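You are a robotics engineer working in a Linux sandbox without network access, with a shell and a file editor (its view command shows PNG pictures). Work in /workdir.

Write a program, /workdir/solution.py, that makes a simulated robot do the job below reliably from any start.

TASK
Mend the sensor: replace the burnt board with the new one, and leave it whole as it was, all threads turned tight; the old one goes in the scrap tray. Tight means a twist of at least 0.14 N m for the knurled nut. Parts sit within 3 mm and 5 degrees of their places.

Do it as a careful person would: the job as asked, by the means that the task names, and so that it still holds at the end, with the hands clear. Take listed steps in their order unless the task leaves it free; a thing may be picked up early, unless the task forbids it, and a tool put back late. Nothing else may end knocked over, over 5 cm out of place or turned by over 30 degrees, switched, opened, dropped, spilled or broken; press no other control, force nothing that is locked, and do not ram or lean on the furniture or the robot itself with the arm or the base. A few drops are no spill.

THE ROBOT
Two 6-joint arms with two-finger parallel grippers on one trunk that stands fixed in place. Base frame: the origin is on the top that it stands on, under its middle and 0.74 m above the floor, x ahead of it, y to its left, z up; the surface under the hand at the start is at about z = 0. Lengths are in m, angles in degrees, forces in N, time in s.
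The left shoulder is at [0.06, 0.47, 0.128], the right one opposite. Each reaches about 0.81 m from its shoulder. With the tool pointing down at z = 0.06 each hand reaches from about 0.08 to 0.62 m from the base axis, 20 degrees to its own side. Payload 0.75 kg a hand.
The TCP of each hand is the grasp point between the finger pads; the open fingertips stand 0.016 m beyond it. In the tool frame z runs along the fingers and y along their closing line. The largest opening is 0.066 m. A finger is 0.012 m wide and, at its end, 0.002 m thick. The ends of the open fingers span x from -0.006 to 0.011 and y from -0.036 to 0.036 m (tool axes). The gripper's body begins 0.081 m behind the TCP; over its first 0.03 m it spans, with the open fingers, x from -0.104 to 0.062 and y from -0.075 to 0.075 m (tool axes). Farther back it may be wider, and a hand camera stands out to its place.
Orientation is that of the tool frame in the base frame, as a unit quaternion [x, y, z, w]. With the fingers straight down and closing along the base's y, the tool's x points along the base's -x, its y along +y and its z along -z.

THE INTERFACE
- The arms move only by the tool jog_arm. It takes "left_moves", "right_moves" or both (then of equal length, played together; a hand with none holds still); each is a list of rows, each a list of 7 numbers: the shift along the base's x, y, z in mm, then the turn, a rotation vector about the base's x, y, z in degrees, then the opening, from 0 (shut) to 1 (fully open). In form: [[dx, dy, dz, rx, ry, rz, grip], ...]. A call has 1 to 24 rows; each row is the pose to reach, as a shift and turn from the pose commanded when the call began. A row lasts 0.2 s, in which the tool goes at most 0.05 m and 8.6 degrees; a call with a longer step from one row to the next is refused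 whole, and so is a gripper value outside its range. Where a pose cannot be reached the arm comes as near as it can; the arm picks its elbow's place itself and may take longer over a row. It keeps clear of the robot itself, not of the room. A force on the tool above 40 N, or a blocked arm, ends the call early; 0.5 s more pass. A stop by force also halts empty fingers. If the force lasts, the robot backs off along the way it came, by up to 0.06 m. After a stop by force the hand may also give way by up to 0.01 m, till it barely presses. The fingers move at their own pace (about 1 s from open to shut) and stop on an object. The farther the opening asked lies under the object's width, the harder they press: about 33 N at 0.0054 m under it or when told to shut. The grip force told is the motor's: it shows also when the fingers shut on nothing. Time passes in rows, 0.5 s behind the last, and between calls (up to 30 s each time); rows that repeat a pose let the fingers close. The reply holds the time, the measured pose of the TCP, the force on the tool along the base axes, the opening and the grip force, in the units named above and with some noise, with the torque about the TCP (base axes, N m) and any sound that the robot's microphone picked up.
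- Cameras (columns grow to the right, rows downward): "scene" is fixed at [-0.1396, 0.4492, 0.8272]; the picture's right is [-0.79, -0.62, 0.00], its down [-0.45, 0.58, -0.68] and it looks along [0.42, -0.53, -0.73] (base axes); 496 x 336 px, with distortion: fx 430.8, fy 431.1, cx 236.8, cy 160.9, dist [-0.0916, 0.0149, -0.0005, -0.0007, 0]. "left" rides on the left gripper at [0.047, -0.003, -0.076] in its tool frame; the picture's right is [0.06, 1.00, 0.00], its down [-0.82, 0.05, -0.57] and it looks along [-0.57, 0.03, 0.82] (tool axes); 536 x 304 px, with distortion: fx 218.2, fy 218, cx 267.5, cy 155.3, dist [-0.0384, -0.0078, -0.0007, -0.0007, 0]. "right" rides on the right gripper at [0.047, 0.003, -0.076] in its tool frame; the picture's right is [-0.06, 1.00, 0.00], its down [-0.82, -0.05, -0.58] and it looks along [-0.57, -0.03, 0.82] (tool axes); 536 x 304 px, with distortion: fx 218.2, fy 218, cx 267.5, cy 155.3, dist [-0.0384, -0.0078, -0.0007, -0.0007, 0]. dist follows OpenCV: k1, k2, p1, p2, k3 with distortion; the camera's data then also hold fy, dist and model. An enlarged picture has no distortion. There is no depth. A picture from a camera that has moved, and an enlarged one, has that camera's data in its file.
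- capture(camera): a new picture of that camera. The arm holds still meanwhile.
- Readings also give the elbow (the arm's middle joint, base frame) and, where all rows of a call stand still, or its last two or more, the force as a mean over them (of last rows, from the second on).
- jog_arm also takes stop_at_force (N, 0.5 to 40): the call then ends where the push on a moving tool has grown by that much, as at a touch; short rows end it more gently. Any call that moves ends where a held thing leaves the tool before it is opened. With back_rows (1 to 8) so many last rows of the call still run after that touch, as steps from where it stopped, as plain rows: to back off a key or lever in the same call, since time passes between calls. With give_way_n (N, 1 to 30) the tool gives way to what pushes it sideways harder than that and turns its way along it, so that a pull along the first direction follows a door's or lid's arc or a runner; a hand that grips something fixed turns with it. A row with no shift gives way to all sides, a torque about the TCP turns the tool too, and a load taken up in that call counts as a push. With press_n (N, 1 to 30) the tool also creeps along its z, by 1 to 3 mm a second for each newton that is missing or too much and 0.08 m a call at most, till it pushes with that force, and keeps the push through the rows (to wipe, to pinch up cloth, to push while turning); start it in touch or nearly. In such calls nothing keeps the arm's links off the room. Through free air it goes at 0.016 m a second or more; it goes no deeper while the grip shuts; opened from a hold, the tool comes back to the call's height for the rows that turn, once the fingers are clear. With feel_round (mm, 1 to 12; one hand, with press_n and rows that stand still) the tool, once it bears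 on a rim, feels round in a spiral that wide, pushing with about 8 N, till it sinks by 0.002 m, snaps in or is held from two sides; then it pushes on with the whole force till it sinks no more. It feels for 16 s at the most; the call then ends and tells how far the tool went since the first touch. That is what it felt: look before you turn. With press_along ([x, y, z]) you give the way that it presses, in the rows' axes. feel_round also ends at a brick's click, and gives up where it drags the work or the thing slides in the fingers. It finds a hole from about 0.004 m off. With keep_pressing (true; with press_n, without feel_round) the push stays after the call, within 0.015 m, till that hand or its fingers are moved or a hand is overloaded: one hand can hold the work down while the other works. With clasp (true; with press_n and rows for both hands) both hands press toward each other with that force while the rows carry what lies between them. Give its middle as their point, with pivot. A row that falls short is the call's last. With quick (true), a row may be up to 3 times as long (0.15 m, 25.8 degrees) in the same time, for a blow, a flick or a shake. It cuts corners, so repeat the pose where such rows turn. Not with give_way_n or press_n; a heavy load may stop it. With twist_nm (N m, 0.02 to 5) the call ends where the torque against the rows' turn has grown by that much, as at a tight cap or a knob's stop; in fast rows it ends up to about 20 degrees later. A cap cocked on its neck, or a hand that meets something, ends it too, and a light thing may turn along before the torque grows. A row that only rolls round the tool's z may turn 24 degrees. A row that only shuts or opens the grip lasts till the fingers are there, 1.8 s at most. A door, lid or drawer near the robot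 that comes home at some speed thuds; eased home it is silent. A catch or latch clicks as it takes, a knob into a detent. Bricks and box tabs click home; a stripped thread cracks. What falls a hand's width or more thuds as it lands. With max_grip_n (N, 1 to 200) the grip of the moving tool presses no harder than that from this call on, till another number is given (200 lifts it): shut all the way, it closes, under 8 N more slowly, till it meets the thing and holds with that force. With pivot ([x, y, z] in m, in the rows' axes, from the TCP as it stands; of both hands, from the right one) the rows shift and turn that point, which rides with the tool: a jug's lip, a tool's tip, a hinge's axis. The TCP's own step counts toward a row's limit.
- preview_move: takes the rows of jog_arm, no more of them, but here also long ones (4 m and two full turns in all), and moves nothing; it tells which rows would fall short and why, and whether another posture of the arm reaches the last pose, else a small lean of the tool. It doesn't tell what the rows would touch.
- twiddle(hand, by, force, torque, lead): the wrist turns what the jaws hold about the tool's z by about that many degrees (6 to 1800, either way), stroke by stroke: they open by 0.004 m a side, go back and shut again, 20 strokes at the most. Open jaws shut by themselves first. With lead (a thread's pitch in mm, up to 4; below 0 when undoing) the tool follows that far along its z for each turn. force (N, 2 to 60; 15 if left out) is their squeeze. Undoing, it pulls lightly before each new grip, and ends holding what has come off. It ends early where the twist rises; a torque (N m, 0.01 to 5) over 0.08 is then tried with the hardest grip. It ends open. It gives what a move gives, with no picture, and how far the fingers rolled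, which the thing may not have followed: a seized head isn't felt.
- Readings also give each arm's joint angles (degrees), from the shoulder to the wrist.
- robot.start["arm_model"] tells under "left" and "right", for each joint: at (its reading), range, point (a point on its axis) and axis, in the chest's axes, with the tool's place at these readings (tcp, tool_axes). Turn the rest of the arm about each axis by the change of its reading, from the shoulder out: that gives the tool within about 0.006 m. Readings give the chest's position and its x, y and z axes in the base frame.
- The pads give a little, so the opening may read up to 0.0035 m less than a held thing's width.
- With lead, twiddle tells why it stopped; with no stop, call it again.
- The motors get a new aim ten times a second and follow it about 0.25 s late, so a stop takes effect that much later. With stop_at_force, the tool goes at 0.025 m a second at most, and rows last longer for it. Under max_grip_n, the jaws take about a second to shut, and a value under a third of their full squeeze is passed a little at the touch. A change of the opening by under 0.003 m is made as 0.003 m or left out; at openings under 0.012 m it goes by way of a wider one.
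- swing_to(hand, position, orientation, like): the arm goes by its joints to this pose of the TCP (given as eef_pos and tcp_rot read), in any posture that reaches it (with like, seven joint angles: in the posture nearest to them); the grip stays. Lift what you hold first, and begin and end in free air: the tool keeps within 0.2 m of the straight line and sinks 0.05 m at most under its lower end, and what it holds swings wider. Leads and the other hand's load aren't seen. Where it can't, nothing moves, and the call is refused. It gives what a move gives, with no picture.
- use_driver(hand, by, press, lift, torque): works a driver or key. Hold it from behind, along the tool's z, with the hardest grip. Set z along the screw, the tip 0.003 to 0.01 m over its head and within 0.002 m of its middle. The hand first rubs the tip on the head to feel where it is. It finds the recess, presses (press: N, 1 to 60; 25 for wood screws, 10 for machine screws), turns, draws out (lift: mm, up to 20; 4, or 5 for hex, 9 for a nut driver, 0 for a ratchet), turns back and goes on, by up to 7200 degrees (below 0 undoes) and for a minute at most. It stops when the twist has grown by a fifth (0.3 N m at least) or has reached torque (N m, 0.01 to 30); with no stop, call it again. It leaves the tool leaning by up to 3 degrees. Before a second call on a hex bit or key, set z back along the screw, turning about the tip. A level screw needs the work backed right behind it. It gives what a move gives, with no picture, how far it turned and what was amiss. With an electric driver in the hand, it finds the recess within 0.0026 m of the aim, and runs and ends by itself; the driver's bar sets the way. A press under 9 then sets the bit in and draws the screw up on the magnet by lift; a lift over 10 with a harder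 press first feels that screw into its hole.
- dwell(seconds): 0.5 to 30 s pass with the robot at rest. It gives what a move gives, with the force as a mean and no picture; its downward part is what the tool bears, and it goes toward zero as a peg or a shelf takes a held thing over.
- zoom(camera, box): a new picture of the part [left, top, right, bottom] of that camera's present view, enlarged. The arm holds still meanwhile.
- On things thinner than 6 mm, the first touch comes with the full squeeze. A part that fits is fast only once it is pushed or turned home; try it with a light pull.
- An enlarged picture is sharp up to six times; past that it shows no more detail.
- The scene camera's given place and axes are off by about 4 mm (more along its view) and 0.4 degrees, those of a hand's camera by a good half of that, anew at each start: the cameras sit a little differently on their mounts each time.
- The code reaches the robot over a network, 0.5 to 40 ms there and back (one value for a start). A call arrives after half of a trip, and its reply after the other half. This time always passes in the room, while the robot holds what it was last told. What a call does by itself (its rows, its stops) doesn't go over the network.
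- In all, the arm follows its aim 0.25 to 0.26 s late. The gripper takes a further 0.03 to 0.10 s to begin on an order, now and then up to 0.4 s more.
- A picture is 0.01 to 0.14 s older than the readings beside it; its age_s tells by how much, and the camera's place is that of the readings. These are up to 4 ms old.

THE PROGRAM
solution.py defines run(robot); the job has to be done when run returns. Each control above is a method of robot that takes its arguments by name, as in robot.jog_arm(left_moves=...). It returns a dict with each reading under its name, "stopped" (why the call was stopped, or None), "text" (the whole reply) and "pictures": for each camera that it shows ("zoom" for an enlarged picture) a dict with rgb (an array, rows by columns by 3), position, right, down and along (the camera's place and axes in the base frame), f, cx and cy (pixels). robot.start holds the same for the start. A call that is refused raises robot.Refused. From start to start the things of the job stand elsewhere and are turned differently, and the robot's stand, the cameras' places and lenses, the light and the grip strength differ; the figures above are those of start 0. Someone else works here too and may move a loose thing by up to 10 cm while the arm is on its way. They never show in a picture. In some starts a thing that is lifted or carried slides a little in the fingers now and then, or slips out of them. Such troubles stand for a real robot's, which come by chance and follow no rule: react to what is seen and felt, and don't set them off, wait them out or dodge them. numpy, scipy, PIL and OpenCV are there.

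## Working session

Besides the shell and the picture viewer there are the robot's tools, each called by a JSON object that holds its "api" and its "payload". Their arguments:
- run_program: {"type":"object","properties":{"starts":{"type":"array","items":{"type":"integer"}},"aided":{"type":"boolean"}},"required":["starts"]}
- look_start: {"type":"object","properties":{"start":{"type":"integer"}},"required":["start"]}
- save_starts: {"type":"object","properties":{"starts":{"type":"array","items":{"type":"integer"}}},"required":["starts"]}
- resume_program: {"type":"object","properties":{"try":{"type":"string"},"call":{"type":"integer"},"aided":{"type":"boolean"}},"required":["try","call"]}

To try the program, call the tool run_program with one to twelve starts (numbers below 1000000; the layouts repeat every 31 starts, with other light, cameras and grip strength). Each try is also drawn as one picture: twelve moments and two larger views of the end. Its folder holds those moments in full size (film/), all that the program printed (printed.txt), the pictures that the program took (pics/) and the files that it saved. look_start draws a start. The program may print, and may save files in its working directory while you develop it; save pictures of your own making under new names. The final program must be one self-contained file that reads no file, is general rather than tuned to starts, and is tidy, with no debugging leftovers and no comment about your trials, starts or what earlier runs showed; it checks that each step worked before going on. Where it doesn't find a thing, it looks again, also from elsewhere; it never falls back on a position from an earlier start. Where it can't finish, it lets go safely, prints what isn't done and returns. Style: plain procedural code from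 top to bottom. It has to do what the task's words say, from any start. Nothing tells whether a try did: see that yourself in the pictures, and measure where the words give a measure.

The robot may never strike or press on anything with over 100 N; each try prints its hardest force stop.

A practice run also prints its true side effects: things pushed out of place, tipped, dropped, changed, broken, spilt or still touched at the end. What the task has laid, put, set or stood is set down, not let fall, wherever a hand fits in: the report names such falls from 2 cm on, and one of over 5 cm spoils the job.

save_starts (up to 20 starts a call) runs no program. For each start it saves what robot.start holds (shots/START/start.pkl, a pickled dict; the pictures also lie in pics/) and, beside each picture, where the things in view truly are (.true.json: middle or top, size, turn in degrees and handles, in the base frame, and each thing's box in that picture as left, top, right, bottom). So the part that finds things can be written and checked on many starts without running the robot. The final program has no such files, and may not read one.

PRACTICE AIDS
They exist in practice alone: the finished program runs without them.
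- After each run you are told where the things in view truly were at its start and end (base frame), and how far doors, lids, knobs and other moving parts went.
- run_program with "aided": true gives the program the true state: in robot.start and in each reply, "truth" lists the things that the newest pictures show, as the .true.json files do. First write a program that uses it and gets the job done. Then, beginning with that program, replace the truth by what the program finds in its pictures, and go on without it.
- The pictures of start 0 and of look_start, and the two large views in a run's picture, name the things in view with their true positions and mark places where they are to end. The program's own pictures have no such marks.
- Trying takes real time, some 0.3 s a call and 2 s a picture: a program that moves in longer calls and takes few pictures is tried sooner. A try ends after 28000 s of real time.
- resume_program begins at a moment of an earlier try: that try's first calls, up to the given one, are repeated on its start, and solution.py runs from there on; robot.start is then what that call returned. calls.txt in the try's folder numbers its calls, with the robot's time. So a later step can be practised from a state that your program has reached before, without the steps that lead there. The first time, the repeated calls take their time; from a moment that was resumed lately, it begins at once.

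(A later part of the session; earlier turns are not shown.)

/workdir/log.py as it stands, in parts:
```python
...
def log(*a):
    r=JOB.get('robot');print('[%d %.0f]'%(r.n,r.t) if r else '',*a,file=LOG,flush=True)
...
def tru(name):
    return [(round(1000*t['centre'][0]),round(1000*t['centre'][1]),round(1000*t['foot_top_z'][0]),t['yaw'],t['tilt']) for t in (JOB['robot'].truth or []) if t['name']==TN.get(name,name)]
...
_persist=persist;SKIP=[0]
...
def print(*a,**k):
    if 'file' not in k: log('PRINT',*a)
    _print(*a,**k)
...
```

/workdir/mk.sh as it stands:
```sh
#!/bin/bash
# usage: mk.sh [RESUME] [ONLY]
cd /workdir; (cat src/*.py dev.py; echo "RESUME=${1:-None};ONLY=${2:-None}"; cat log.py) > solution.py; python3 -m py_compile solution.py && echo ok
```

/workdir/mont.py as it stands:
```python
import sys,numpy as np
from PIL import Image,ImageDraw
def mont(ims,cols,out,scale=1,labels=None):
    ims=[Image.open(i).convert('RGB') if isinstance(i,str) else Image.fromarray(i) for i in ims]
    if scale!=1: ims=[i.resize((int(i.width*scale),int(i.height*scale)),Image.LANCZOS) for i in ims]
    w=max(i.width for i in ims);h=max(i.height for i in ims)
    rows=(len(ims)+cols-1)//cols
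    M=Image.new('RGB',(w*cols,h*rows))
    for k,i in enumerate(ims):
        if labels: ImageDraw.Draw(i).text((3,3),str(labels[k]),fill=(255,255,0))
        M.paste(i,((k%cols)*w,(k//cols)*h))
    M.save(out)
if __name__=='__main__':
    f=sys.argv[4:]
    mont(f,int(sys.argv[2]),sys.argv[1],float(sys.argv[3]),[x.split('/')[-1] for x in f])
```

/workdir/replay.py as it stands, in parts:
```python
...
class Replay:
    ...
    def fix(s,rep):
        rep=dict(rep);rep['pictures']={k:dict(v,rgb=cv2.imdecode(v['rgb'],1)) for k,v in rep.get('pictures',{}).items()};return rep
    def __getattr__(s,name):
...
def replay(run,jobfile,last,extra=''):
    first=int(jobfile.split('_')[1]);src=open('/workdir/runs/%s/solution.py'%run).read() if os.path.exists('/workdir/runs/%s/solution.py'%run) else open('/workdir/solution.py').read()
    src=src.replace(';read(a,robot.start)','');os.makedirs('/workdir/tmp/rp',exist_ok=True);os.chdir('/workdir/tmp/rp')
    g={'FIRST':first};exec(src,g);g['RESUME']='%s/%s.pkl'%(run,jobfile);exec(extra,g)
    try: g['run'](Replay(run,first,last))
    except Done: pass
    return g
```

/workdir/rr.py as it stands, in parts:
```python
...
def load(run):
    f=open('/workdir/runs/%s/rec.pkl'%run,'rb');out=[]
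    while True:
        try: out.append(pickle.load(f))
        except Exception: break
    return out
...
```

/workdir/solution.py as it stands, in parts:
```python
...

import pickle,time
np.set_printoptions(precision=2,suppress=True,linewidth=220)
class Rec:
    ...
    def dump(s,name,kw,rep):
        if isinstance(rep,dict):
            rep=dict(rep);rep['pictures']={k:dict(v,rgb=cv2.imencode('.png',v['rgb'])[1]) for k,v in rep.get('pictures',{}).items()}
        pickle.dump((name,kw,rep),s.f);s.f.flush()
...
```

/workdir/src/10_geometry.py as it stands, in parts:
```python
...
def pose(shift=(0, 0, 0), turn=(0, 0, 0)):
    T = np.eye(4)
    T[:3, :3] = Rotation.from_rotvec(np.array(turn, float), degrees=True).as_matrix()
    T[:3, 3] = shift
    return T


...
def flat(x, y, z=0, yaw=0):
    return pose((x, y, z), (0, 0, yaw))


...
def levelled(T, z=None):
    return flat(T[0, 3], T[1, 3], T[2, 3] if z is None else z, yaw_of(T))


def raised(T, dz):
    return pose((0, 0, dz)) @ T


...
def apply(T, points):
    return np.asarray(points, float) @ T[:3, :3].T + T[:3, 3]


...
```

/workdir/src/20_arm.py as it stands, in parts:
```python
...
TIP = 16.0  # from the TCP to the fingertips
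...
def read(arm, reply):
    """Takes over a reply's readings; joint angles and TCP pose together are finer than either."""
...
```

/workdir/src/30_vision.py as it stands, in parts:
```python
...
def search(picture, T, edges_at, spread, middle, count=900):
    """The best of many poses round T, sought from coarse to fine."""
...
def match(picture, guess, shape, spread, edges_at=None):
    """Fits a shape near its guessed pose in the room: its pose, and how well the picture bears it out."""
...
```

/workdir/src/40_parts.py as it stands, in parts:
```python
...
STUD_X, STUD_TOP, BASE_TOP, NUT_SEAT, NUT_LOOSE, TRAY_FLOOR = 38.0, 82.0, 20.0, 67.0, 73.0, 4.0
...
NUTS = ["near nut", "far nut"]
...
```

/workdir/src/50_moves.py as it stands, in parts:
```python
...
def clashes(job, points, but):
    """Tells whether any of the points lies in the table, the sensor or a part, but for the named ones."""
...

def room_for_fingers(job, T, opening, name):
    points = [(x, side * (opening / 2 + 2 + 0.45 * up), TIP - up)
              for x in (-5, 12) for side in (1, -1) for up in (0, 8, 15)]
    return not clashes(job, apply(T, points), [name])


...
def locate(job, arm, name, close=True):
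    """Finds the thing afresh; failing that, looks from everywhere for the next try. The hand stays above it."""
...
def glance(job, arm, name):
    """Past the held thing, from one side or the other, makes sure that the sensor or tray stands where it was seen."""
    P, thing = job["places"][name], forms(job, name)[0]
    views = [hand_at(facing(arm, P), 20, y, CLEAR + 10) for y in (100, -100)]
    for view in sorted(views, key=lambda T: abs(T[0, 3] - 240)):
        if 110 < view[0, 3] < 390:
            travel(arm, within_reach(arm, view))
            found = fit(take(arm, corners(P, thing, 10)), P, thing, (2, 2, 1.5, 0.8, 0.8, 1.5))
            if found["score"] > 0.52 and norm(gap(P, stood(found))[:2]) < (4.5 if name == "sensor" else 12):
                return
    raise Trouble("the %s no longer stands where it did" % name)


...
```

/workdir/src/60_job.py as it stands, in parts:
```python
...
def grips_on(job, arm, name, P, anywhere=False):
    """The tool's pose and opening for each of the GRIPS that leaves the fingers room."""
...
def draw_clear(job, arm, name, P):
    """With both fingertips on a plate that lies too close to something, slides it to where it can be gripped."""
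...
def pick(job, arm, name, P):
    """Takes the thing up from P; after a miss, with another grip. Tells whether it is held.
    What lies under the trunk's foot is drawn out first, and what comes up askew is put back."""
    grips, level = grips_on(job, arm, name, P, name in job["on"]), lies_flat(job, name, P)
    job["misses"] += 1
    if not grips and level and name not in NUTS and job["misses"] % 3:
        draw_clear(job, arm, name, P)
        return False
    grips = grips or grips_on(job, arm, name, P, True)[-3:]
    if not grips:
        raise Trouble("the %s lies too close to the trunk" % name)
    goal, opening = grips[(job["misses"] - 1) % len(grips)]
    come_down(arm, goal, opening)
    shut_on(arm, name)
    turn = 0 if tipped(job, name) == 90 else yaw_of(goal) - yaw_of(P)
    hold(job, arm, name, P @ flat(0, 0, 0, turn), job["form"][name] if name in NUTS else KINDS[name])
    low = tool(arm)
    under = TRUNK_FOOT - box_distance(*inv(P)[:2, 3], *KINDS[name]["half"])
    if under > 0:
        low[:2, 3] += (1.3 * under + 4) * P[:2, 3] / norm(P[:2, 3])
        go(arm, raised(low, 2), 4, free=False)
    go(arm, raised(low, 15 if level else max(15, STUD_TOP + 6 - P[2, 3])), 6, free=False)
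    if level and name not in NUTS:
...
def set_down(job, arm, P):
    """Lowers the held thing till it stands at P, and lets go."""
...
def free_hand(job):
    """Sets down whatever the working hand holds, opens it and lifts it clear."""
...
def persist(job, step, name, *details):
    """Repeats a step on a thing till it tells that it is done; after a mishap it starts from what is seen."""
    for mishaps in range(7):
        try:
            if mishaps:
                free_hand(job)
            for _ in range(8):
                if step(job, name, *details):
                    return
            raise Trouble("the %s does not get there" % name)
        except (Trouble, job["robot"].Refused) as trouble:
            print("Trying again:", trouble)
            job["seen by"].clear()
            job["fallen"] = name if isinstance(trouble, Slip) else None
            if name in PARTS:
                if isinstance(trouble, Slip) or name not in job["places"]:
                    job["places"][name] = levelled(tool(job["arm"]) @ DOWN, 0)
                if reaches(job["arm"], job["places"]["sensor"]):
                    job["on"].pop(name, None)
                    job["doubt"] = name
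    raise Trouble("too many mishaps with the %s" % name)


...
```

```bash
cd /workdir && cat > t35.py <<'E'
from lib import *
import re,os
runs=[os.path.basename(r) for r in sorted(glob.glob('runs/04*_start*')+glob.glob('runs/05*_start*')) if os.path.exists(r+'/log.txt')]
for run in runs:
    L=open('runs/%s/log.txt'%run).read().split('\n');R=None
    for i,l in enumerate(L):
        m=re.match(r'\[(\d+) \d+\] PRINT Trying again: the fingers did not get the (.*)',l)
        if m:
            R=R or rr.load(run);n=int(m[1]);hand='left' if 'left_moves' in R[n][1] else 'right'
            d=[x for x in L[max(0,i-6):i] if '  down' in x];s=[x for x in L[max(0,i-6):i] if 'settle' in x]
            print(run,n,m[2],'w',R[n][2][hand+'_grip_width'],d[-1].split(']')[1] if d else '',s[-1].split(']')[1] if s else '')
E
python3 t35.py | cut -c1-170
```

```text
040_start631 742 far nut w 0.0124    down (139.3 -160.8 21.7) open 42    settle True (0.1 -0.3 -0.1 -0.1 0.0 0.2)
040_start631 760 far nut w 0.0    down (141.4 -153.7 22.1) open 29    settle True (-0.5 -0.2 0.9 -0.1 0.2 0.4)
040_start641 804 far nut w 0.0    down (278.8 93.4 22.5) open 42    settle True (0.5 0.5 0.4 0.2 -0.1 0.1)
044_start1241 409 burnt board w 0.0    down (167.8 -49.9 18.7) open 66    settle True (-0.5 -0.6 -0.9 0.3 0.0 -0.2)
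044_start1244 826 far nut w 0.0    down (263.5 -3.8 18.8) open 42    settle True (-0.1 0.8 0.1 0.5 -0.2 -0.2)
045_start1552 784 far nut w 0.0    down (239.4 -176.2 16.5) open 42    settle True (0.4 0.0 -0.9 -0.1 0.1 -0.1)
048_start1866 318 gel carrier w 0.049    down (162.3 -40.3 68.8) open 66    settle True (-0.1 -0.5 -1.0 0.3 -0.1 0.1)
051_start2495 358 gel carrier w 0.0489    down (298.8 29.8 68.2) open 53    settle True (-0.2 -0.0 -1.0 -0.1 -0.1 -0.1)
051_start2495 378 gel carrier w 0.0489    down (287.7 48.4 68.5) open 55    settle True (0.0 -0.1 0.1 -0.6 -0.7 -0.1)
051_start2811 486 window w 0.0    down (337.9 47.5 18.7) open 66    settle True (0.4 -0.8 0.2 -0.1 0.3 -0.1)
051_start2814 323 gel carrier w 0.0348    down (255.3 90.8 21.5) open 66    settle True (0.8 0.3 -0.4 0.3 -0.1 0.1)
051_start2814 705 gel carrier w 0.0    down (343.7 109.2 17.1) open 66    settle True (-0.4 -0.0 -0.8 0.0 -0.1 -0.1)
051_start2815 422 new board w 0.0    down (314.6 209.0 18.6) open 66    settle True (-0.8 0.2 -0.9 0.3 0.2 -0.4)
```

```bash
cd /workdir && cat > t36.py <<'E'
import re,os,glob,numpy as np
runs=[r for r in sorted(glob.glob('runs/04*_start*')+glob.glob('runs/05*_start*')) if os.path.exists(r+'/log.txt')]
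S=[]
for run in runs:
    L=open(run+'/log.txt').read().split('\n')
    for i,l in enumerate(L):
        m=re.search(r'rec ([\d.]+) n\d+ \(([^)]*)\)',L[i-1])
        if ' glanced sensor' in l and m: v=np.array(m[2].split(),float);S.append((float(m[1]),np.hypot(*v[:2])))
        if 'no longer stands' in l and m:
            before=[x for x in L[:i] if re.search('located \w+ (sensor|scrap)',x)][-1]
            after=[x for x in L[i:] if re.search('located \w+ (sensor|scrap)',x)][:1]
            t=lambda x:re.search(r'\[\((.*?)\)',x)[1] if re.search(r'\[\((.*?)\)',x) else '?'
            print(run[5:],l[:10],l.split('the ')[1][:8],m[1],m[2][:14],'|',t(before),'->',t(after[0]) if after else '')
S=np.array(S);print(len(S),np.percentile(S[:,0],[0,1,5,25,50]),np.percentile(S[:,1],[50,75,95,99,100]))
E
python3 t36.py
```

```text
040_start626 [942 1049] sensor n 0.03 0.1 -6.0 -0.8  | 160, -39, 0, -144.0, 0 -> 
051_start2813 [608 712]  sensor n 0.62 0.5 4.5 -2.7 - | 359, 52, 0, -98.0, 0 -> 359, 52, 0, -98.0, 0
051_start2813 [639 744]  sensor n 0.64 -0.9 5.4 -1.6  | 359, 52, 0, -98.0, 0 -> 359, 52, 0, -98.0, 0
051_start2813 [671 776]  sensor n 0.48 0.7 -0.1 1.3 - | 359, 52, 0, -98.0, 0 -> 359, 52, 0, -98.0, 0
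593 [0.55  0.65  0.706 0.78  0.82 ] [1.13137085 1.61245155 2.64423756 4.09449782 5.60357029]/workdir/t36.py:10: SyntaxWarning: invalid escape sequence '\w'
  before=[x for x in L[:i] if re.search('located \w+ (sensor|scrap)',x)][-1]
/workdir/t36.py:11: SyntaxWarning: invalid escape sequence '\w'
  after=[x for x in L[i:] if re.search('located \w+ (sensor|scrap)',x)][:1]
```

```bash
cd /workdir && grep -n "^def " src/30_vision.py src/40_parts.py; awk '/^def match/,/^def stood/' src/30_vision.py | head -90; awk '/^def fit\(/,/^def [a-z_]*\(.*[^t]\(/' src/40_parts.py | head -30
```

```text
src/30_vision.py:3:def given_camera(picture):
src/30_vision.py:7:def project(picture, points):
src/30_vision.py:19:def inside(picture, pixels, margin=0):
src/30_vision.py:25:def sample(image, pixels):
src/30_vision.py:30:def take(arm, points=None):
src/30_vision.py:49:def behind_hand(picture, points):
src/30_vision.py:62:def outline(a, b, r, step):
src/30_vision.py:80:def prism(a, b, r, low, high, x=0.0, holes=(), fillet=0.0, rims=(1, 0), lay=np.eye(4)):
src/30_vision.py:95:def lifted(shape, dz, dx=0.0):
src/30_vision.py:100:def behind(shape, points, eye):
src/30_vision.py:118:def edges(picture, T, shape):
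src/30_vision.py:150:def edge_maps(rgb, blur):
src/30_vision.py:166:def support(picture, poses, points, tangents, blur=1):
src/30_vision.py:181:def varied(T, changes, middle):
src/30_vision.py:189:def search(picture, T, edges_at, spread, middle, count=900):
src/30_vision.py:212:def refine(picture, T, edges_at, expected, spread, middle):
src/30_vision.py:245:def match(picture, guess, shape, spread, edges_at=None):
src/30_vision.py:260:def finger_edges(width):
src/30_vision.py:272:def find_mount(arm):
src/30_vision.py:282:def calibrate(arm, picture, found):
src/40_parts.py:7:def kind(shape, colour, patches, **more):
src/40_parts.py:15:def plate(half, corner, thick, seat, depth, colour, opening=(), extra=(), **more):
src/40_parts.py:21:def nut_kind(tip, middle, **more):
src/40_parts.py:55:def sensor_kind(on):
src/40_parts.py:76:def box_of(thing):
src/40_parts.py:80:def corners(T, thing, margin):
src/40_parts.py:94:def table_in(picture):
src/40_parts.py:102:def overview(job, arm):
src/40_parts.py:114:def colours(picture):
src/40_parts.py:124:def likeness(picture, poses, thing):
src/40_parts.py:135:def fit(picture, guess, thing, spread):
src/40_parts.py:142:def best_fit(picture, poses, things, spread):
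src/40_parts.py:148:def stood(found, point=None):
src/40_parts.py:154:def candidates(picture, thing, fell_at=None, possible=lambda P: True):
src/40_parts.py:191:def chart(job, picture):
def match(picture, guess, shape, spread, edges_at=None):
    """Fits a shape near its guessed pose in the room: its pose, and how well the picture bears it out."""
    edges_at = edges_at or (lambda T: edges(picture, T, shape))
    middle = np.array([0, 0, max(s["high"] for s in shape) * 0.8 if shape else 0])
    expected, spread = inv(picture["pose"]) @ guess, np.array(spread, float)
    T, information = refine(picture, search(picture, expected, edges_at, spread, middle), edges_at,
                            expected, spread, middle)
    points, tangents = edges_at(T)
    score = support(picture, T[None], points, tangents)[0] if len(points) >= 12 else 0.0
    return dict(pose=picture["pose"] @ T, score=float(score), seen=T, information=information, middle=middle,
                points=len(points))


# ---------------------------------------------------------------- the arm's own errors

def finger_edges(width):
    """The outline of both fingertips as the hand's camera sees it, in the tool's frame."""
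    points, tangents = [], []
    for sign in (1, -1):
        for begin, end in (((8.0, 0, TIP), (-1.0, 0, TIP)), ((-1.6, 0, TIP - 1), (-3.8, 0, TIP - 18)),
                           ((8.8, 1.7, TIP - 1.5), (12.2, 9.3, TIP - 18))):
            begin, end = (np.multiply(np.add(p, (0, width / 2, 0)), (1, sign, 1)) for p in (begin, end))
            points.append(np.linspace(begin, end, 20))
            tangents.append(np.tile((end - begin) / norm(end - begin), (20, 1)))
    return np.vstack(points), np.vstack(tangents)


def find_mount(arm):
    """Corrects the camera's place on the hand by where it sees the open fingertips."""
    tips = [(x, y, z) for x in (-10, 10) for y in (-45, 45) for z in (TIP, -5)]
    picture = take(arm, apply(tool(arm), tips))
    found = match(picture, tool(arm), [], (2.5, 2.5, 2.5, 0.1, 0.1, 0.1), lambda T: finger_edges(arm["width"]))
    if found["score"] > 0.6:
        arm["mount"] = inv(found["seen"])
    return found["score"] > 0.6


def calibrate(arm, picture, found):
    """Adds a view of the thing, which stands level on the table, and fits the joints' offsets to all views."""
    doubt = inv(found["information"] + 1e-4 * np.eye(6)) + np.diag(np.array([0.25, 0.25, 0.4, 0.15, 0.15, 0.1]) ** 2)
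    views = arm["views"]
    views.append(dict(q=picture["q"], seen=found["seen"] @ pose(found["middle"]),
                      weight=np.linalg.cholesky(inv(doubt)).T))

    def places(x):
        mount = arm["mount"] @ pose(turn=x[6:9])
        return [forward(arm, view["q"] + x[:6])[0] @ mount @ view["seen"] for view in views]

    def misfit(x):
        terms = [x[:6] / 3.0, x[6:9] / 0.15,
                 (forward(arm, views[0]["q"] + x[:6])[0] - forward(arm, views[0]["q"])[0])[:3, 3] / 6.0]
        for view, place in zip(views, places(x)):
            terms.append(view["weight"] @ gap(np.eye(4), inv(place) @ flat(x[9], x[10], found["middle"][2], x[11])))
        return np.concatenate(terms)

    begin = np.r_[arm["offset"], np.zeros(3)]
    latest = places(begin)[-1]
    best = least_squares(misfit, np.r_[begin, latest[:2, 3], yaw_of(latest)], loss="soft_l1", f_scale=1.5, max_nfev=25,
                         x_scale="jac", ftol=1e-4)
    arm["offset"] = best.x[:6]
    return forward(arm, picture["q"] + arm["offset"])[0] @ arm["mount"] @ found["seen"]


def fit(picture, guess, thing, spread):
    """Fits the thing's edges near the guess. Knurled and clear rims are never crisp; the score allows for that."""
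    turn = {0: 0.05, 90: 15, 180: 0.05}.get(thing.get("tipped"), spread[5])
    found = match(picture, guess, thing["shape"], (*spread[:5], turn))
    return dict(found, score=found["score"] / thing.get("crisp", 1), form=thing)


def best_fit(picture, poses, things, spread):
    fits = [fit(picture, guess @ flat(0, 0, 0, turn), thing, spread)
            for guess in poses for thing in things for turn in thing.get("turns", [0])]
    return max(fits, key=lambda found: found["score"])


def stood(found, point=None):
    """The pose that was found, made level about this point of the thing."""
    point = pose(found["middle"] if point is None else point)
    return levelled(found["pose"] @ point) @ inv(point)


def candidates(picture, thing, fell_at=None, possible=lambda P: True):
    """Where in a whole picture the thing may be: (score, pose), the best first.
    It is taken to stand on the table or, if it fell, to lie near that place in one of the ways of ASKEW."""
    a, b = thing["half"]
    rim, normals = outline(a, b, a if a == b else 0, a / 4)
    points, tangents = np.c_[rim, np.full(len(rim), thing["top"])], np.c_[-normals[:, 1], normals[:, 0], 0 * rim[:, 0]]
    seen = apply(inv(picture["pose"]), GRID + (0, 0, thing["top"]))
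    shown = inside(picture, project(picture, seen)) & (seen[..., 2] > 0) & (norm(seen, axis=-1) < 560)
    ways, spread, count, least = ASKEW[:1], (4, 4, 5, 2.5, 2.5, 5), 4, 0.45
    if fell_at is not None:
        shown &= norm(GRID[..., :2] - fell_at[:2, 3], axis=-1) < 170
```

```bash
cd /workdir && cp -r src old/src_051 && python3 - <<'E'
def sub(p,a,b):
    s=open(p).read();assert s.count(a)==1,(p,a);open(p,'w').write(s.replace(a,b))
sub('src/50_moves.py','''def room_for_fingers(job, T, opening, name):
    points = [(x, side * (opening / 2 + 2 + 0.45 * up), TIP - up)
              for x in (-5, 12) for side in (1, -1) for up in (0, 8, 15)]
    return not clashes(job, apply(T, points), [name])
''','''def off_studs(job, T, opening):
    """Tells whether the fingers' links and the gripper's body keep clear of the studs at this pose."""
    x, y, z = apply(inv(T) @ job["places"]["sensor"], [(STUD_X, 0, STUD_TOP), (-STUD_X, 0, STUD_TOP)]).T
    links = (TIP - z > 64) & (-32 < x) & (x < 38) & (abs(y) < opening / 2 + 46)
    body = (TIP - z > 93) & (-107 < x) & (x < 65) & (abs(y) < 78)
    return not np.any(links | body)


def room_for_fingers(job, T, opening, name):
    points = [(x, side * (opening / 2 + 2 + 0.45 * up), TIP - up)
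              for x in (-5, 12) for side in (1, -1) for up in (0, 8, 15, 35, 55)]
    return off_studs(job, T, opening) and not clashes(job, apply(T, points), [name])
''')
sub('src/50_moves.py','(4.5 if name == "sensor" else 12)','(7 if name == "sensor" else 12)')
sub('src/60_job.py','''    if not grips and level and name not in NUTS and job["misses"] % 3:
        draw_clear(job, arm, name, P)
        return False
''','''    if not grips and name not in NUTS and job["misses"] % 3:
        if level:
            draw_clear(job, arm, name, P)
            return False
        grips = grips_on(job, arm, name, levelled(P, 0))  # an upright hand may have room where a leaning one has none
        P = levelled(P, 0) if grips else P
''')
sub('src/60_job.py','''    goal, opening = grips[(job["misses"] - 1) % len(grips)]
''','''    goal, opening = grips[(job["misses"] - 1) % len(grips)]
    if name in job["on"] and job["misses"] > 1:  # the fingers may have caught a wider part beneath
        goal = raised(goal, 1.5)
''')
sub('src/60_job.py','for mishaps in range(7):','for mishaps in range(10):')
E
./mk.sh "'051_start2814/job4_292.pkl'" "[4]"
```

```text
ok
```

{"api": "resume_program", "payload": {"try": "051_start2814", "call": 292, "aided": true}}

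```text
start 2814: the program ran to its end; ended at 439 s after 56 calls; force stops 0; side effects: none; picture: runs/052_start2814/film.png
truly, at the start (base frame, m): sensor base middle [0.16, 0.079, 0.041], turned -118.0 degrees; board middle [0.287, 0.242, 0.008], turned -98.0 degrees; lamp frame middle [0.16, 0.079, 0.036], turned -118.0 degrees; acrylic window middle [0.16, 0.079, 0.047], turned -118.0 degrees; gel carrier middle [0.16, 0.079, 0.06], turned -118.0 degrees; sensor bezel middle [0.16, 0.079, 0.063], turned -118.0 degrees; knurled nut middle [0.178, 0.113, 0.073], turned -118.0 degrees; knurled nut middle [0.142, 0.046, 0.073], turned -118.0 degrees; burnt board middle [0.16, 0.079, 0.028], turned -118.0 degrees; scrap top [0.319, -0.107, 0.004], turned -81.0 degrees; scrap tray middle [0.319, -0.107, 0.013], turned -81.0 degrees; touch sensor leaflet middle [0.552, 0.149, 0.133], turned -88.0 degrees; backdrop cloth middle [0.324, 0.508, 0.02], its own corners [[0.223, 0.583, 0.005], [0.269, 0.487, 0.001], [0.374, 0.417, 0.001], [0.364, 0.628, 0.001]], 28% lying open
truly, at the end (base frame, m): sensor base middle [0.16, 0.079, 0.041], turned -118.0 degrees; board middle [0.287, 0.242, 0.008], turned -98.0 degrees; lamp frame middle [0.16, 0.079, 0.036], turned -118.0 degrees; acrylic window middle [0.16, 0.079, 0.047], turned -118.0 degrees; gel carrier middle [0.36, 0.092, 0.01], turned -51.0 degrees; sensor bezel middle [0.159, 0.241, 0.004], turned -67.0 degrees; knurled nut middle [0.1, 0.182, 0.007], turned -158.0 degrees; knurled nut middle [0.284, 0.093, 0.007], turned -162.0 degrees; burnt board middle [0.16, 0.079, 0.028], turned -118.0 degrees; scrap top [0.319, -0.107, 0.004], turned -81.0 degrees; backdrop cloth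 middle [0.324, 0.508, 0.02], its own corners [[0.223, 0.583, 0.005], [0.269, 0.487, 0.001], [0.374, 0.417, 0.001], [0.364, 0.628, 0.001]], 28% lying open
Trying again: the gel carrier slipped from the fingers
The sensor is mended, both nuts are tight and the burnt board is in the scrap tray.
```

```bash
cd /workdir && cut -c1-190 runs/052_start2814/log.txt | tail -n +10
```

```text
[10 390]   settle True (-0.2 -0.1 -0.6 0.3 -0.1 0.0)
[12 392]   shut gel carrier (147.8 75.9 69.5) F(-0.5 -1.5 -0.3) Tz0.01 w42.9 
[13 395]   go z90 (-0.1 -0.6 -1.9 0.2 0.1 0.1) F(-0.2 -0.6 -5.3) Tz0.04 w42.9 
[15 398] PRINT Trying again: the gel carrier slipped from the fingers
[20 403]    rec 0.75 n581 (-0.6 0.1 1.1 0.1 0.9 0.1) tilt 0.9
[20 403]    rec 0.58 n550 (-0.8 0.1 1.5 0.0 2.3 0.2) tilt 2.3
[22 404]    rec 0.78 n576 (-1.0 0.4 -0.1 0.2 0.5 -0.0) tilt 0.5
[22 404]    rec 0.64 n545 (-1.2 0.4 0.1 0.1 1.7 0.1) tilt 1.7
[23 404]    rec 0.77 n576 (-0.5 0.3 0.1 0.2 0.5 0.0) tilt 0.5
[23 404]    rec 0.64 n545 (-0.7 0.2 0.4 0.1 1.7 0.1) tilt 1.7
[23 404]  located left sensor (149.5 78.4 1.0 61.1) [(160, 79, 0, -118.0, 0)] {} 3
[26 407]    rec 0.31 n255 (2.3 19.2 -0.2 0.0 0.3 -9.2) tilt 0.3
[28 409]    cand [('0.71', '(243.5 93.6)'), ('0.54', '(243.6 92.9)')]
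[30 411]    rec 0.88 n255 (-1.1 0.6 -0.3 0.4 0.2 -0.1) tilt 0.5
[30 411]    rec 0.88 n255 (-1.1 0.6 -0.3 0.4 0.2 -0.1) tilt 0.5
[30 411]    rec 0.87 n255 (-1.1 -4.5 -11.4 -23.5 0.1 -0.2) tilt 1.5
[30 411]    rec 0.88 n256 (-1.1 5.6 -10.9 24.4 0.2 -0.1) tilt 0.7
[32 413]    rec 0.89 n232 (-0.4 0.1 -0.2 -0.2 -0.0 -0.1) tilt 0.3
[32 413]  askew gel carrier (242.7 92.2 -0.5 0.0 0.0) [(252, 94, 0, -96.0, 0)]
[32 413]  located left gel carrier (242.7 92.2 -0.5 82.7) [(252, 94, 0, -96.0, 0)]  3
[33 413]  spot gel carrier (350.0 90.0 127.4)
[33 413]   down (239.7 68.4 18.0) open 55
[35 415]   settle True (-0.2 -0.1 3.2 0.2 0.0 0.2)
[36 416]   go z2 (-1.2 -0.3 0.6 -0.1 0.2 -0.1) F(0.6 -1.0 3.1) Tz-0.04 w55.1 
[38 418]   settle True (-0.1 0.4 -1.0 -0.2 0.3 0.2)
[40 420]   shut gel carrier (240.1 69.0 17.0) F(1.4 -3.0 0.6) Tz-0.01 w42.9 
[41 422]   go z16 (-0.3 1.0 -2.4 0.3 0.2 0.2) F(0.6 -0.6 -5.7) Tz0.04 w42.9 
[43 423]    rec 0.85 n127 (-0.1 0.1 0.1 -0.1 -0.1 0.6) tilt 0.5
[43 423]   grasp True (23.3 0.1 -17.3 -0.3 -0.3 0.3) [(253, 95, 101, -96.0, 0)] [(160, 79, 0, -118.0, 0)]
[46 426]    rec 0.88 n127 (-0.1 0.0 -0.2 0.0 -0.1 -0.0) tilt 0.2
[46 426]   grasp True (23.1 0.1 -17.4 -0.2 -0.4 0.3) [(360, 93, 43, -52.0, 0)] [(160, 79, 0, -118.0, 0)]
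[48 430]   go z0 (-0.5 -0.9 -0.1 -0.0 0.2 0.1) F(2.7 -2.5 4.2) Tz0.00 w42.9 
[54 435]    rec 0.90 n255 (-0.1 -1.4 -1.3 0.1 -0.1 0.2) tilt 0.2
[54 435]  located left gel carrier (350.7 89.9 -1.3 127.7) [(360, 92, 0, -51.0, 0)]  3
[54 435] PRINT The sensor is mended, both nuts are tight and the burnt board is in the scrap tray.
[56 439] END
```

```bash
cd /workdir && cat replay.py | head -30; cat > state_at.py <<'E'
# usage: state_at.py RUN JOBPICKLE CALL : replays the run's own program on its recording and pickles the job at CALL
import sys,os,pickle,rr,cv2,copy
run,jp,N=sys.argv[1],sys.argv[2],int(sys.argv[3])
R=rr.load(run);src=open('runs/%s/solution.py'%run).read().split('import pickle,time')[0]
G={};exec(src,G)
k,job=pickle.load(open('runs/%s/%s'%(run,jp),'rb'));n0=int(jp.split('_')[1][:-4])
class Stop(BaseException): pass
class Fake:
    class Refused(Exception): pass
    n=n0
    def __getattr__(s,name):
        def call(**kw):
            s.n+=1;nm,kw0,rep=R[s.n];assert nm==name,(s.n,nm,name)
            if isinstance(rep,str): raise s.Refused(rep)
            rep=dict(rep,pictures={c:dict(p,rgb=cv2.imdecode(p['rgb'],1)) for c,p in rep['pictures'].items()});return rep
        return call
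robot=Fake();job['robot']=robot
for a in job['arms']: a['robot']=robot
job['arm']=job['arms'][job['arm']]
adv=G['advance']
def advance(job,*a):
    if robot.n>=N: raise Stop
    return adv(job,*a)
try: G['persist'](job,advance,sys.argv[4],sys.argv[5])
except Stop:
    arms=[{a:v for a,v in arm.items() if a!='robot'} for arm in job['arms']]
    pickle.dump((k,dict(job,robot=None,arms=arms,arm=[a is job['arm'] for a in job['arms']].index(True))),open('runs/%s/at%d_%d.pkl'%(run,k,robot.n),'wb'));print('saved',k,robot.n)
E
python3 state_at.py 051_start2814 job4_292.pkl 305 "gel carrier" table;  python3 state_at.py 051_start2814 job4_292.pkl 323 "gel carrier" table
```

```text
# usage: replay(run, jobfile, srcfile, hooks) re-executes the dev build against recorded replies
import sys,pickle,rr,cv2,os,numpy as np
class Done(Exception): pass
class Replay:
    class Refused(Exception): pass
    def __init__(s,run,first,last):
        s.R=rr.load(run);s.k=first;s.last=last;s.start=s.fix(s.R[first][2])
    def fix(s,rep):
        rep=dict(rep);rep['pictures']={k:dict(v,rgb=cv2.imdecode(v['rgb'],1)) for k,v in rep.get('pictures',{}).items()};return rep
    def __getattr__(s,name):
        def call(**kw):
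            s.k+=1
            if s.k>s.last: raise Done()
            n,kw0,rep=s.R[s.k]
            assert n==name,(s.k,n,name)
            if isinstance(rep,str): raise s.Refused(rep)
            return s.fix(rep)
        return call
def replay(run,jobfile,last,extra=''):
    first=int(jobfile.split('_')[1]);src=open('/workdir/runs/%s/solution.py'%run).read() if os.path.exists('/workdir/runs/%s/solution.py'%run) else open('/workdir/solution.py').read()
    src=src.replace(';read(a,robot.start)','');os.makedirs('/workdir/tmp/rp',exist_ok=True);os.chdir('/workdir/tmp/rp')
    g={'FIRST':first};exec(src,g);g['RESUME']='%s/%s.pkl'%(run,jobfile);exec(extra,g)
    try: g['run'](Replay(run,first,last))
    except Done: pass
    return g
Trying again: the gel carrier slipped from the fingers
saved 4 306
Trying again: the gel carrier slipped from the fingers
Trying again: the fingers did not get the gel carrier
saved 4 326
```

```bash
cd /workdir && ./mk.sh "'051_start2814/at4_326.pkl'" "[4]"
```

```text
ok
```

{"api": "resume_program", "payload": {"try": "051_start2814", "call": 326, "aided": true}}

```text
start 2814: the program ran to its end; ended at 433 s after 15 calls; force stops 0; side effects: none; picture: runs/053_start2814/film.png
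truly, at the start (base frame, m): sensor base middle [0.16, 0.079, 0.041], turned -118.0 degrees; board middle [0.287, 0.242, 0.008], turned -98.0 degrees; lamp frame middle [0.16, 0.079, 0.036], turned -118.0 degrees; acrylic window middle [0.16, 0.079, 0.047], turned -118.0 degrees; gel carrier middle [0.16, 0.079, 0.06], turned -118.0 degrees; sensor bezel middle [0.16, 0.079, 0.063], turned -118.0 degrees; knurled nut middle [0.178, 0.113, 0.073], turned -118.0 degrees; knurled nut middle [0.142, 0.046, 0.073], turned -118.0 degrees; burnt board middle [0.16, 0.079, 0.028], turned -118.0 degrees; scrap top [0.319, -0.107, 0.004], turned -81.0 degrees; scrap tray middle [0.319, -0.107, 0.013], turned -81.0 degrees; touch sensor leaflet middle [0.552, 0.149, 0.133], turned -88.0 degrees; backdrop cloth middle [0.324, 0.508, 0.02], its own corners [[0.223, 0.583, 0.005], [0.269, 0.487, 0.001], [0.374, 0.417, 0.001], [0.364, 0.628, 0.001]], 28% lying open
truly, at the end (base frame, m): sensor base middle [0.16, 0.079, 0.041], turned -118.0 degrees; board middle [0.287, 0.242, 0.008], turned -98.0 degrees; lamp frame middle [0.16, 0.079, 0.036], turned -118.0 degrees; acrylic window middle [0.16, 0.079, 0.047], turned -118.0 degrees; gel carrier middle [0.342, 0.109, 0.01], turned -52.0 degrees; sensor bezel middle [0.159, 0.241, 0.004], turned -67.0 degrees; knurled nut middle [0.1, 0.182, 0.007], turned -158.0 degrees; knurled nut middle [0.281, 0.093, 0.007], turned -156.0 degrees; burnt board middle [0.16, 0.079, 0.028], turned -118.0 degrees; scrap top [0.319, -0.107, 0.004], turned -81.0 degrees; backdrop cloth middle [0.324, 0.508, 0.02], its own corners [[0.223, 0.583, 0.005], [0.269, 0.487, 0.001], [0.374, 0.417, 0.001], [0.364, 0.628, 0.001]], 28% lying open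; touch sensor leaflet middle [0.552, 0.149, 0.133], turned -88.0 degrees
The sensor is mended, both nuts are tight and the burnt board is in the scrap tray.
```

```bash
cd /workdir; grep -v "   rec" $(ls -d runs/05[3]_start2814)/log.txt | cut -c1-190
```

```text
[0 0] STEP 4 advance gel carrier table
[1 419]   go z132 (78.2 13.6 0.9 -0.1 0.3 25.8) F(5.6 -8.0 0.3) Tz-0.04 w66.1 
[3 421]   go z105 (-2.3 22.7 -10.3 1.6 0.4 -0.5) F(3.7 -8.1 -0.4) Tz0.00 w66.1 
[6 422]  located left sensor (149.6 78.6 0.8 61.0) [(160, 79, 0, -118.0, 0)] {} 3
[8 425]   go z140 (4.5 -19.8 -2.8 0.6 -0.1 -0.1) F(-4.8 7.2 -2.8) Tz0.00 w66.1 
[9 425]  askew gel carrier None [(342, 109, 0, -52.0, 0)]
[10 427]   go z200 (9.5 4.6 -3.0 -0.1 -0.1 -0.2) F(4.6 -6.9 2.2) Tz-0.01 w66.1 
[11 427]    cand [('0.78', '(332.1 107.8)'), ('0.41', '(326.4 114.0)')]
[12 429]   go z110 (-10.8 -17.3 4.6 0.4 0.2 0.2) F(-4.8 5.9 -1.4) Tz-0.06 w66.1 
[13 429]  located left gel carrier (332.7 106.8 -1.2 126.9) [(342, 109, 0, -52.0, 0)]  3
[13 429] PRINT The sensor is mended, both nuts are tight and the burnt board is in the scrap tray.
[15 433]   go z265 (52.8 -28.3 -17.3 0.2 -0.7 -0.6) F(-5.9 0.8 -5.5) Tz-0.01 w66.1 
[15 433] END
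```

```bash
cd /workdir && cat mkx.sh; cat > tmp/e.py <<'E'
def mend(job):
    persist(job,advance,'gel carrier','table') if 0 else None
    JOB.update(job)
    _persist(job,advance,'gel carrier','table')
    arm=job['arm']
    for name,off,turn in (('gel carrier',(0,12),0),('bezel',(0,13),0),('gel carrier',(12,12),-25),('bezel',(-10,17),20),('gel carrier',(0,17),10),('bezel',(20,13),-10)):
        log('TEST',name,off,turn)
        nut=min(NUTS,key=lambda n:abs(job['places'][n][1,3]-90))
        N=locate(job,arm,nut)
        P=locate(job,arm,name)
        job['fallen']=name
        try:
            if not pick(job,arm,name,P): continue
            spot=flat(N[0,3],N[1,3],14,92+turn)@flat(*off)
            set_down(job,arm,spot)
        except Trouble as t:
            log('setup failed',t);free_hand(job)
        job['places'][name]=levelled(job['places'][name],0);job['fallen']=name
        _persist(job,advance,name,'table')
        log('DONE',tru(name),tru('sensor'),tru(nut))
E
./mkx.sh tmp/e.py "'051_start2814/job4_292.pkl'"
```

```text
#!/bin/bash
cd /workdir; (cat src/*.py dev.py; echo "RESUME=${2:-None};ONLY=None"; cat log.py $1) > solution.py; python3 -m py_compile solution.py && echo ok
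ok
```

{"api": "resume_program", "payload": {"try": "051_start2814", "call": 292, "aided": true}}

```text
start 2814: the program ran to its end; ended at 556 s after 144 calls; force stops 0; side effects: none; picture: runs/054_start2814/film.png
truly, at the start (base frame, m): sensor base middle [0.16, 0.079, 0.041], turned -118.0 degrees; board middle [0.287, 0.242, 0.008], turned -98.0 degrees; lamp frame middle [0.16, 0.079, 0.036], turned -118.0 degrees; acrylic window middle [0.16, 0.079, 0.047], turned -118.0 degrees; gel carrier middle [0.16, 0.079, 0.06], turned -118.0 degrees; sensor bezel middle [0.16, 0.079, 0.063], turned -118.0 degrees; knurled nut middle [0.178, 0.113, 0.073], turned -118.0 degrees; knurled nut middle [0.142, 0.046, 0.073], turned -118.0 degrees; burnt board middle [0.16, 0.079, 0.028], turned -118.0 degrees; scrap top [0.319, -0.107, 0.004], turned -81.0 degrees; scrap tray middle [0.319, -0.107, 0.013], turned -81.0 degrees; touch sensor leaflet middle [0.552, 0.149, 0.133], turned -88.0 degrees; backdrop cloth middle [0.324, 0.508, 0.02], its own corners [[0.223, 0.583, 0.005], [0.269, 0.487, 0.001], [0.374, 0.417, 0.001], [0.364, 0.628, 0.001]], 28% lying open
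truly, at the end (base frame, m): sensor base middle [0.16, 0.079, 0.041], turned -118.0 degrees; board middle [0.287, 0.242, 0.008], turned -98.0 degrees; lamp frame middle [0.16, 0.079, 0.036], turned -118.0 degrees; acrylic window middle [0.16, 0.079, 0.047], turned -118.0 degrees; gel carrier middle [0.38, 0.242, 0.01], turned -101.0 degrees; sensor bezel middle [0.159, 0.241, 0.004], turned -67.0 degrees; knurled nut middle [0.1, 0.182, 0.007], turned -158.0 degrees; knurled nut middle [0.276, 0.092, 0.007], turned -148.0 degrees; burnt board middle [0.16, 0.079, 0.028], turned -118.0 degrees; scrap top [0.319, -0.107, 0.004], turned -81.0 degrees; backdrop cloth middle [0.324, 0.508, 0.02], its own corners [[0.223, 0.583, 0.005], [0.269, 0.487, 0.001], [0.374, 0.417, 0.001], [0.364, 0.628, 0.001]], 28% lying open
Trying again: the fingers did not get the gel carrier
Trying again: the gel carrier met something where it was to be set down
Trying again: the gel carrier met something where it was to be set down
Trying again: the gel carrier met something where it was to be set down
Trying again: the gel carrier met something where it was to be set down
Trying again: there is no room on the table for the gel carrier
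Trying again: there is no room on the table for the gel carrier
Trying again: there is no room on the table for the gel carrier
Trying again: there is no room on the table for the gel carrier
Trying again: there is no room on the table for the gel carrier
Stopped: too many mishaps with the gel carrier. Not done: the new board is not on the sensor; the gel carrier is not on the sensor; the bezel is not on the sensor; the near nut is not on the sensor; the far nut is not on the sensor; the burnt board is not in the scrap tray.
In clearing the hands: there is no room on the table for the gel carrier
```

```bash
cd /workdir; grep -E "TEST|DONE|PRINT|askew|shut|down|grasp|setup|drew|Trace|Error" runs/054_start2814/log.txt | cut -c1-170
```

```text
[5 385]   down (148.7 76.9 70.2) open 66
[13 392]   shut gel carrier (149.4 77.4 70.2) F(0.6 -4.6 2.7) Tz-0.05 w42.9 
[18 400]   grasp True (0.4 0.1 -18.2 0.7 -0.0 0.4) [(351, 113, 41, -52.0, 0)] [(160, 79, 0, -118.0, 0)]
[25 407] TEST gel carrier (0, 12) 0
[34 415]   down (342.6 108.3 17.0) open 66
[41 422]   shut gel carrier (342.6 106.6 17.1) F(0.5 -1.7 -0.2) Tz-0.03 w42.9 
[44 425]   grasp True (4.0 0.0 -18.9 0.0 -0.6 0.0) [(349, 112, 100, -52.0, 0)] [(160, 79, 0, -118.0, 0)]
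[47 428]   grasp True (4.0 0.0 -18.9 -0.1 -0.6 0.0) [(269, 93, 57, -87.0, 1)] [(160, 79, 0, -118.0, 0)]
[57 437]   down (252.5 83.5 21.6) open 66
[67 448] PRINT Trying again: the fingers did not get the gel carrier
[80 461]  askew gel carrier (246.9 83.6 9.3 -25.7 -0.0) [(253, 85, 0, -84.0, 26)]
[84 464]  askew gel carrier (247.1 83.6 9.1 -25.6 0.1) [(253, 85, 0, -84.0, 26)]
[85 464]   down (249.1 59.7 18.5) open 55
[95 474]   shut gel carrier (251.3 57.5 19.7) F(1.3 -4.1 -0.5) Tz0.03 w41.8 
[100 481]   grasp False (26.5 -0.0 -19.5 0.3 -0.4 -0.0) [(347, 111, 36, -50.0, 37)] [(160, 79, 0, -118.0, 0)]
[102 484] PRINT Trying again: the gel carrier met something where it was to be set down
[107 493]   grasp False (26.5 -0.0 -19.5 0.3 -0.4 -0.0) [(331, 342, 33, -25.0, 40)] [(160, 79, 0, -118.0, 0)]
[109 496] PRINT Trying again: the gel carrier met something where it was to be set down
[114 506]   grasp False (26.5 -0.0 -19.5 0.3 -0.4 -0.0) [(290, 9, 35, -4.0, 40)] [(160, 79, 0, -118.0, 0)]
[116 509] PRINT Trying again: the gel carrier met something where it was to be set down
[121 519]   grasp False (26.5 -0.0 -19.5 0.3 -0.4 -0.0) [(374, 245, 35, -97.0, 41)] [(160, 79, 0, -118.0, 0)]
[123 522] PRINT Trying again: the gel carrier met something where it was to be set down
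[125 528] PRINT Trying again: there is no room on the table for the gel carrier
[127 529] PRINT Trying again: there is no room on the table for the gel carrier
[129 531] PRINT Trying again: there is no room on the table for the gel carrier
[131 533] PRINT Trying again: there is no room on the table for the gel carrier
[133 534] PRINT Trying again: there is no room on the table for the gel carrier
[133 534] PRINT Stopped: too many mishaps with the gel carrier. Not done: the new board is not on the sensor; the gel carrier is not on the sensor; the bezel is not on th
[135 536] PRINT In clearing the hands: there is no room on the table for the gel carrier
```

```bash
cd /workdir && awk '/\[85 464\]/,/\[110 /' runs/054_start2814/log.txt | cut -c1-150; cat > t37.py <<'E'
import re,os,glob
for run in sorted(glob.glob('runs/04*_start*')+glob.glob('runs/05[01]*_start*')):
    if not os.path.exists(run+'/log.txt'): continue
    L=open(run+'/log.txt').read().split('\n')
    for i,l in enumerate(L):
        if 'grasp False' in l or 'set down' in l: print(run[5:],l[:150])
E
python3 t37.py | head -30
```

```text
[85 464]  spot gel carrier (340.0 110.0 127.9)
[85 464]   down (249.1 59.7 18.5) open 55
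[89 467]   settle True (0.2 -1.0 1.9 -0.1 0.3 0.2)
[90 469]   go z2 (1.1 -1.3 3.0 -0.4 -0.1 0.1) F(0.1 -1.8 3.7) Tz0.07 w55.1 
[93 471]   settle True (0.7 -0.3 -0.1 0.0 -0.0 0.1)
[95 474]   shut gel carrier (251.3 57.5 19.7) F(1.3 -4.1 -0.5) Tz0.03 w41.8 
[96 478]   go z92 (1.3 -2.3 -1.0 -0.2 0.1 -0.3) F(0.1 -1.2 -6.0) Tz-0.01 w37.7 
[100 481]    rec 0.31 n114 (-1.7 -1.3 -1.1 -1.0 1.9 -3.4) tilt 2.1
[100 481]    rec 0.33 n116 (-1.9 -1.6 -2.4 -1.3 1.5 -3.2) tilt 2.0
[100 481]    rec 0.32 n116 (-1.9 -1.6 -2.5 -1.3 1.6 -3.2) tilt 2.0
[100 481]   grasp False (26.5 -0.0 -19.5 0.3 -0.4 -0.0) [(347, 111, 36, -50.0, 37)] [(160, 79, 0, -118.0, 0)]
[102 484]   go z2 (0.4 -1.5 6.8 -0.5 -0.5 -0.2) F(-0.7 0.1 15.5) Tz-0.10 w37.7 
[102 484] PRINT Trying again: the gel carrier met something where it was to be set down
[104 490]   go z105 (0.9 -0.1 -4.8 0.0 0.2 -0.2) F(0.5 -0.7 -5.2) Tz0.03 w37.7 
[104 490]  spot gel carrier (330.0 340.0 154.3)
[107 493]    rec 0.30 n116 (-1.6 -2.9 -1.3 -2.2 1.7 -1.3) tilt 2.6
[107 493]    rec 0.33 n113 (0.5 -2.3 0.3 -1.5 11.8 -4.5) tilt 11.7
[107 493]    rec 0.36 n111 (2.0 -2.7 -0.8 -2.2 10.5 -4.0) tilt 10.5
[107 493]   grasp False (26.5 -0.0 -19.5 0.3 -0.4 -0.0) [(331, 342, 33, -25.0, 40)] [(160, 79, 0, -118.0, 0)]
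[109 496]   go z2 (3.4 -0.7 8.3 -0.3 -1.0 -0.2) F(-3.9 2.8 23.7) Tz-0.12 w37.1 
[109 496] PRINT Trying again: the gel carrier met something where it was to be set down
[111 502]   go z105 (0.7 0.1 -0.5 -0.0 -0.1 0.3) F(2.2 0.3 -6.0) Tz0.04 w37.1 
[111 502]  spot gel carrier (280.0 10.0 175.6)
[112 505]   go z105 (-0.0 -1.6 -6.8 0.5 0.2 -0.0) F(-6.9 11.6 -3.2) Tz-0.03 w37.1 
[114 506]    rec 0.31 n115 (-1.2 -3.3 -2.0 -2.7 1.8 -1.6) tilt 3.1
[114 506]    rec 0.35 n109 (1.5 -2.9 -0.5 -2.5 8.8 -3.8) tilt 9.1
[114 506]    rec 0.46 n93 (6.8 4.5 21.9 4.5 -16.6 5.2) tilt 17.3
[114 506]   grasp False (26.5 -0.0 -19.5 0.3 -0.4 -0.0) [(290, 9, 35, -4.0, 40)] [(160, 79, 0, -118.0, 0)]
[116 509]   go z2 (0.7 -0.2 8.7 -0.6 -0.2 0.2) F(-4.4 6.9 13.0) Tz-0.08 w37.1 
[116 509] PRINT Trying again: the gel carrier met something where it was to be set down
[118 514]   go z105 (1.3 -0.2 -3.9 0.5 0.2 0.2) F(0.1 -0.5 -5.2) Tz-0.01 w37.1 
[118 514]  spot gel carrier (370.0 240.0 83.4)
[121 519]    rec 0.30 n118 (-1.7 -3.3 -1.8 -2.5 2.4 -1.7) tilt 3.6
[121 519]    rec 0.25 n116 (-3.9 -2.4 -3.8 -1.9 -1.3 -4.1) tilt 2.1
[121 519]    rec 0.25 n119 (-5.1 -2.4 -4.2 -2.0 -2.4 -3.7) tilt 2.9
[121 519]   grasp False (26.5 -0.0 -19.5 0.3 -0.4 -0.0) [(374, 245, 35, -97.0, 41)] [(160, 79, 0, -118.0, 0)]
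[123 522]   go z2 (1.1 -1.2 8.4 -0.6 -0.7 -0.3) F(0.0 0.8 21.6) Tz-0.10 w37.1 
[123 522] PRINT Trying again: the gel carrier met something where it was to be set down
[125 528]   go z105 (1.8 0.6 -3.3 0.2 -0.2 0.1) F(1.3 -0.1 -5.2) Tz-0.01 w37.1 
[125 528] PRINT Trying again: there is no room on the table for the gel carrier
[127 529]   go z107 (0.6 -0.2 -3.3 -0.0 -0.1 0.0) F(1.0 -0.1 -5.7) Tz0.01 w37.1 
[127 529] PRINT Trying again: there is no room on the table for the gel carrier
[129 531]   go z109 (0.1 -0.2 -3.9 -0.0 -0.0 -0.0) F(0.7 -0.1 -6.2) Tz0.02 w37.1 
[129 531] PRINT Trying again: there is no room on the table for the gel carrier
[131 533]   go z110 (0.5 -0.4 -3.6 -0.0 -0.0 0.0) F(0.5 -0.6 -6.6) Tz0.03 w37.1 
[131 533] PRINT Trying again: there is no room on the table for the gel carrier
[133 534]   go z111 (-0.1 0.0 -3.3 -0.1 -0.1 0.0) F(1.2 -0.7 -5.1) Tz0.08 w37.1 
[133 534] PRINT Trying again: there is no room on the table for the gel carrier
[133 534] PRINT Stopped: too many mishaps with the gel carrier. Not done: the new board is not on the sensor; the gel carrier is not on the sensor; th
[135 536]   go z113 (0.1 0.2 -4.3 -0.0 -0.0 0.1) F(0.9 -0.3 -5.8) Tz0.02 w37.1 
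[135 536] PRINT In clearing the hands: there is no room on the table for the gel carrier
[137 544]   go z2 (-1.4 0.2 8.7 -0.3 -0.3 -0.5) F(-1.3 1.4 0.1) Tz0.04 w37.1 stopped in row 8 (left hand): the force on the tool changed by as much as
[144 556] END
040_start626 [949 1056] PRINT Trying again: the far nut met something where it was to be set down
040_start626 [957 1066] PRINT Trying again: the far nut met something where it was to be set down
042_start937 [279 359] PRINT Trying again: the far nut met something where it was to be set down
045_start1556 [861 993] PRINT Trying again: the far nut met something where it was to be set down
045_start1556 [868 1004] PRINT Trying again: the far nut met something where it was to be set down
```

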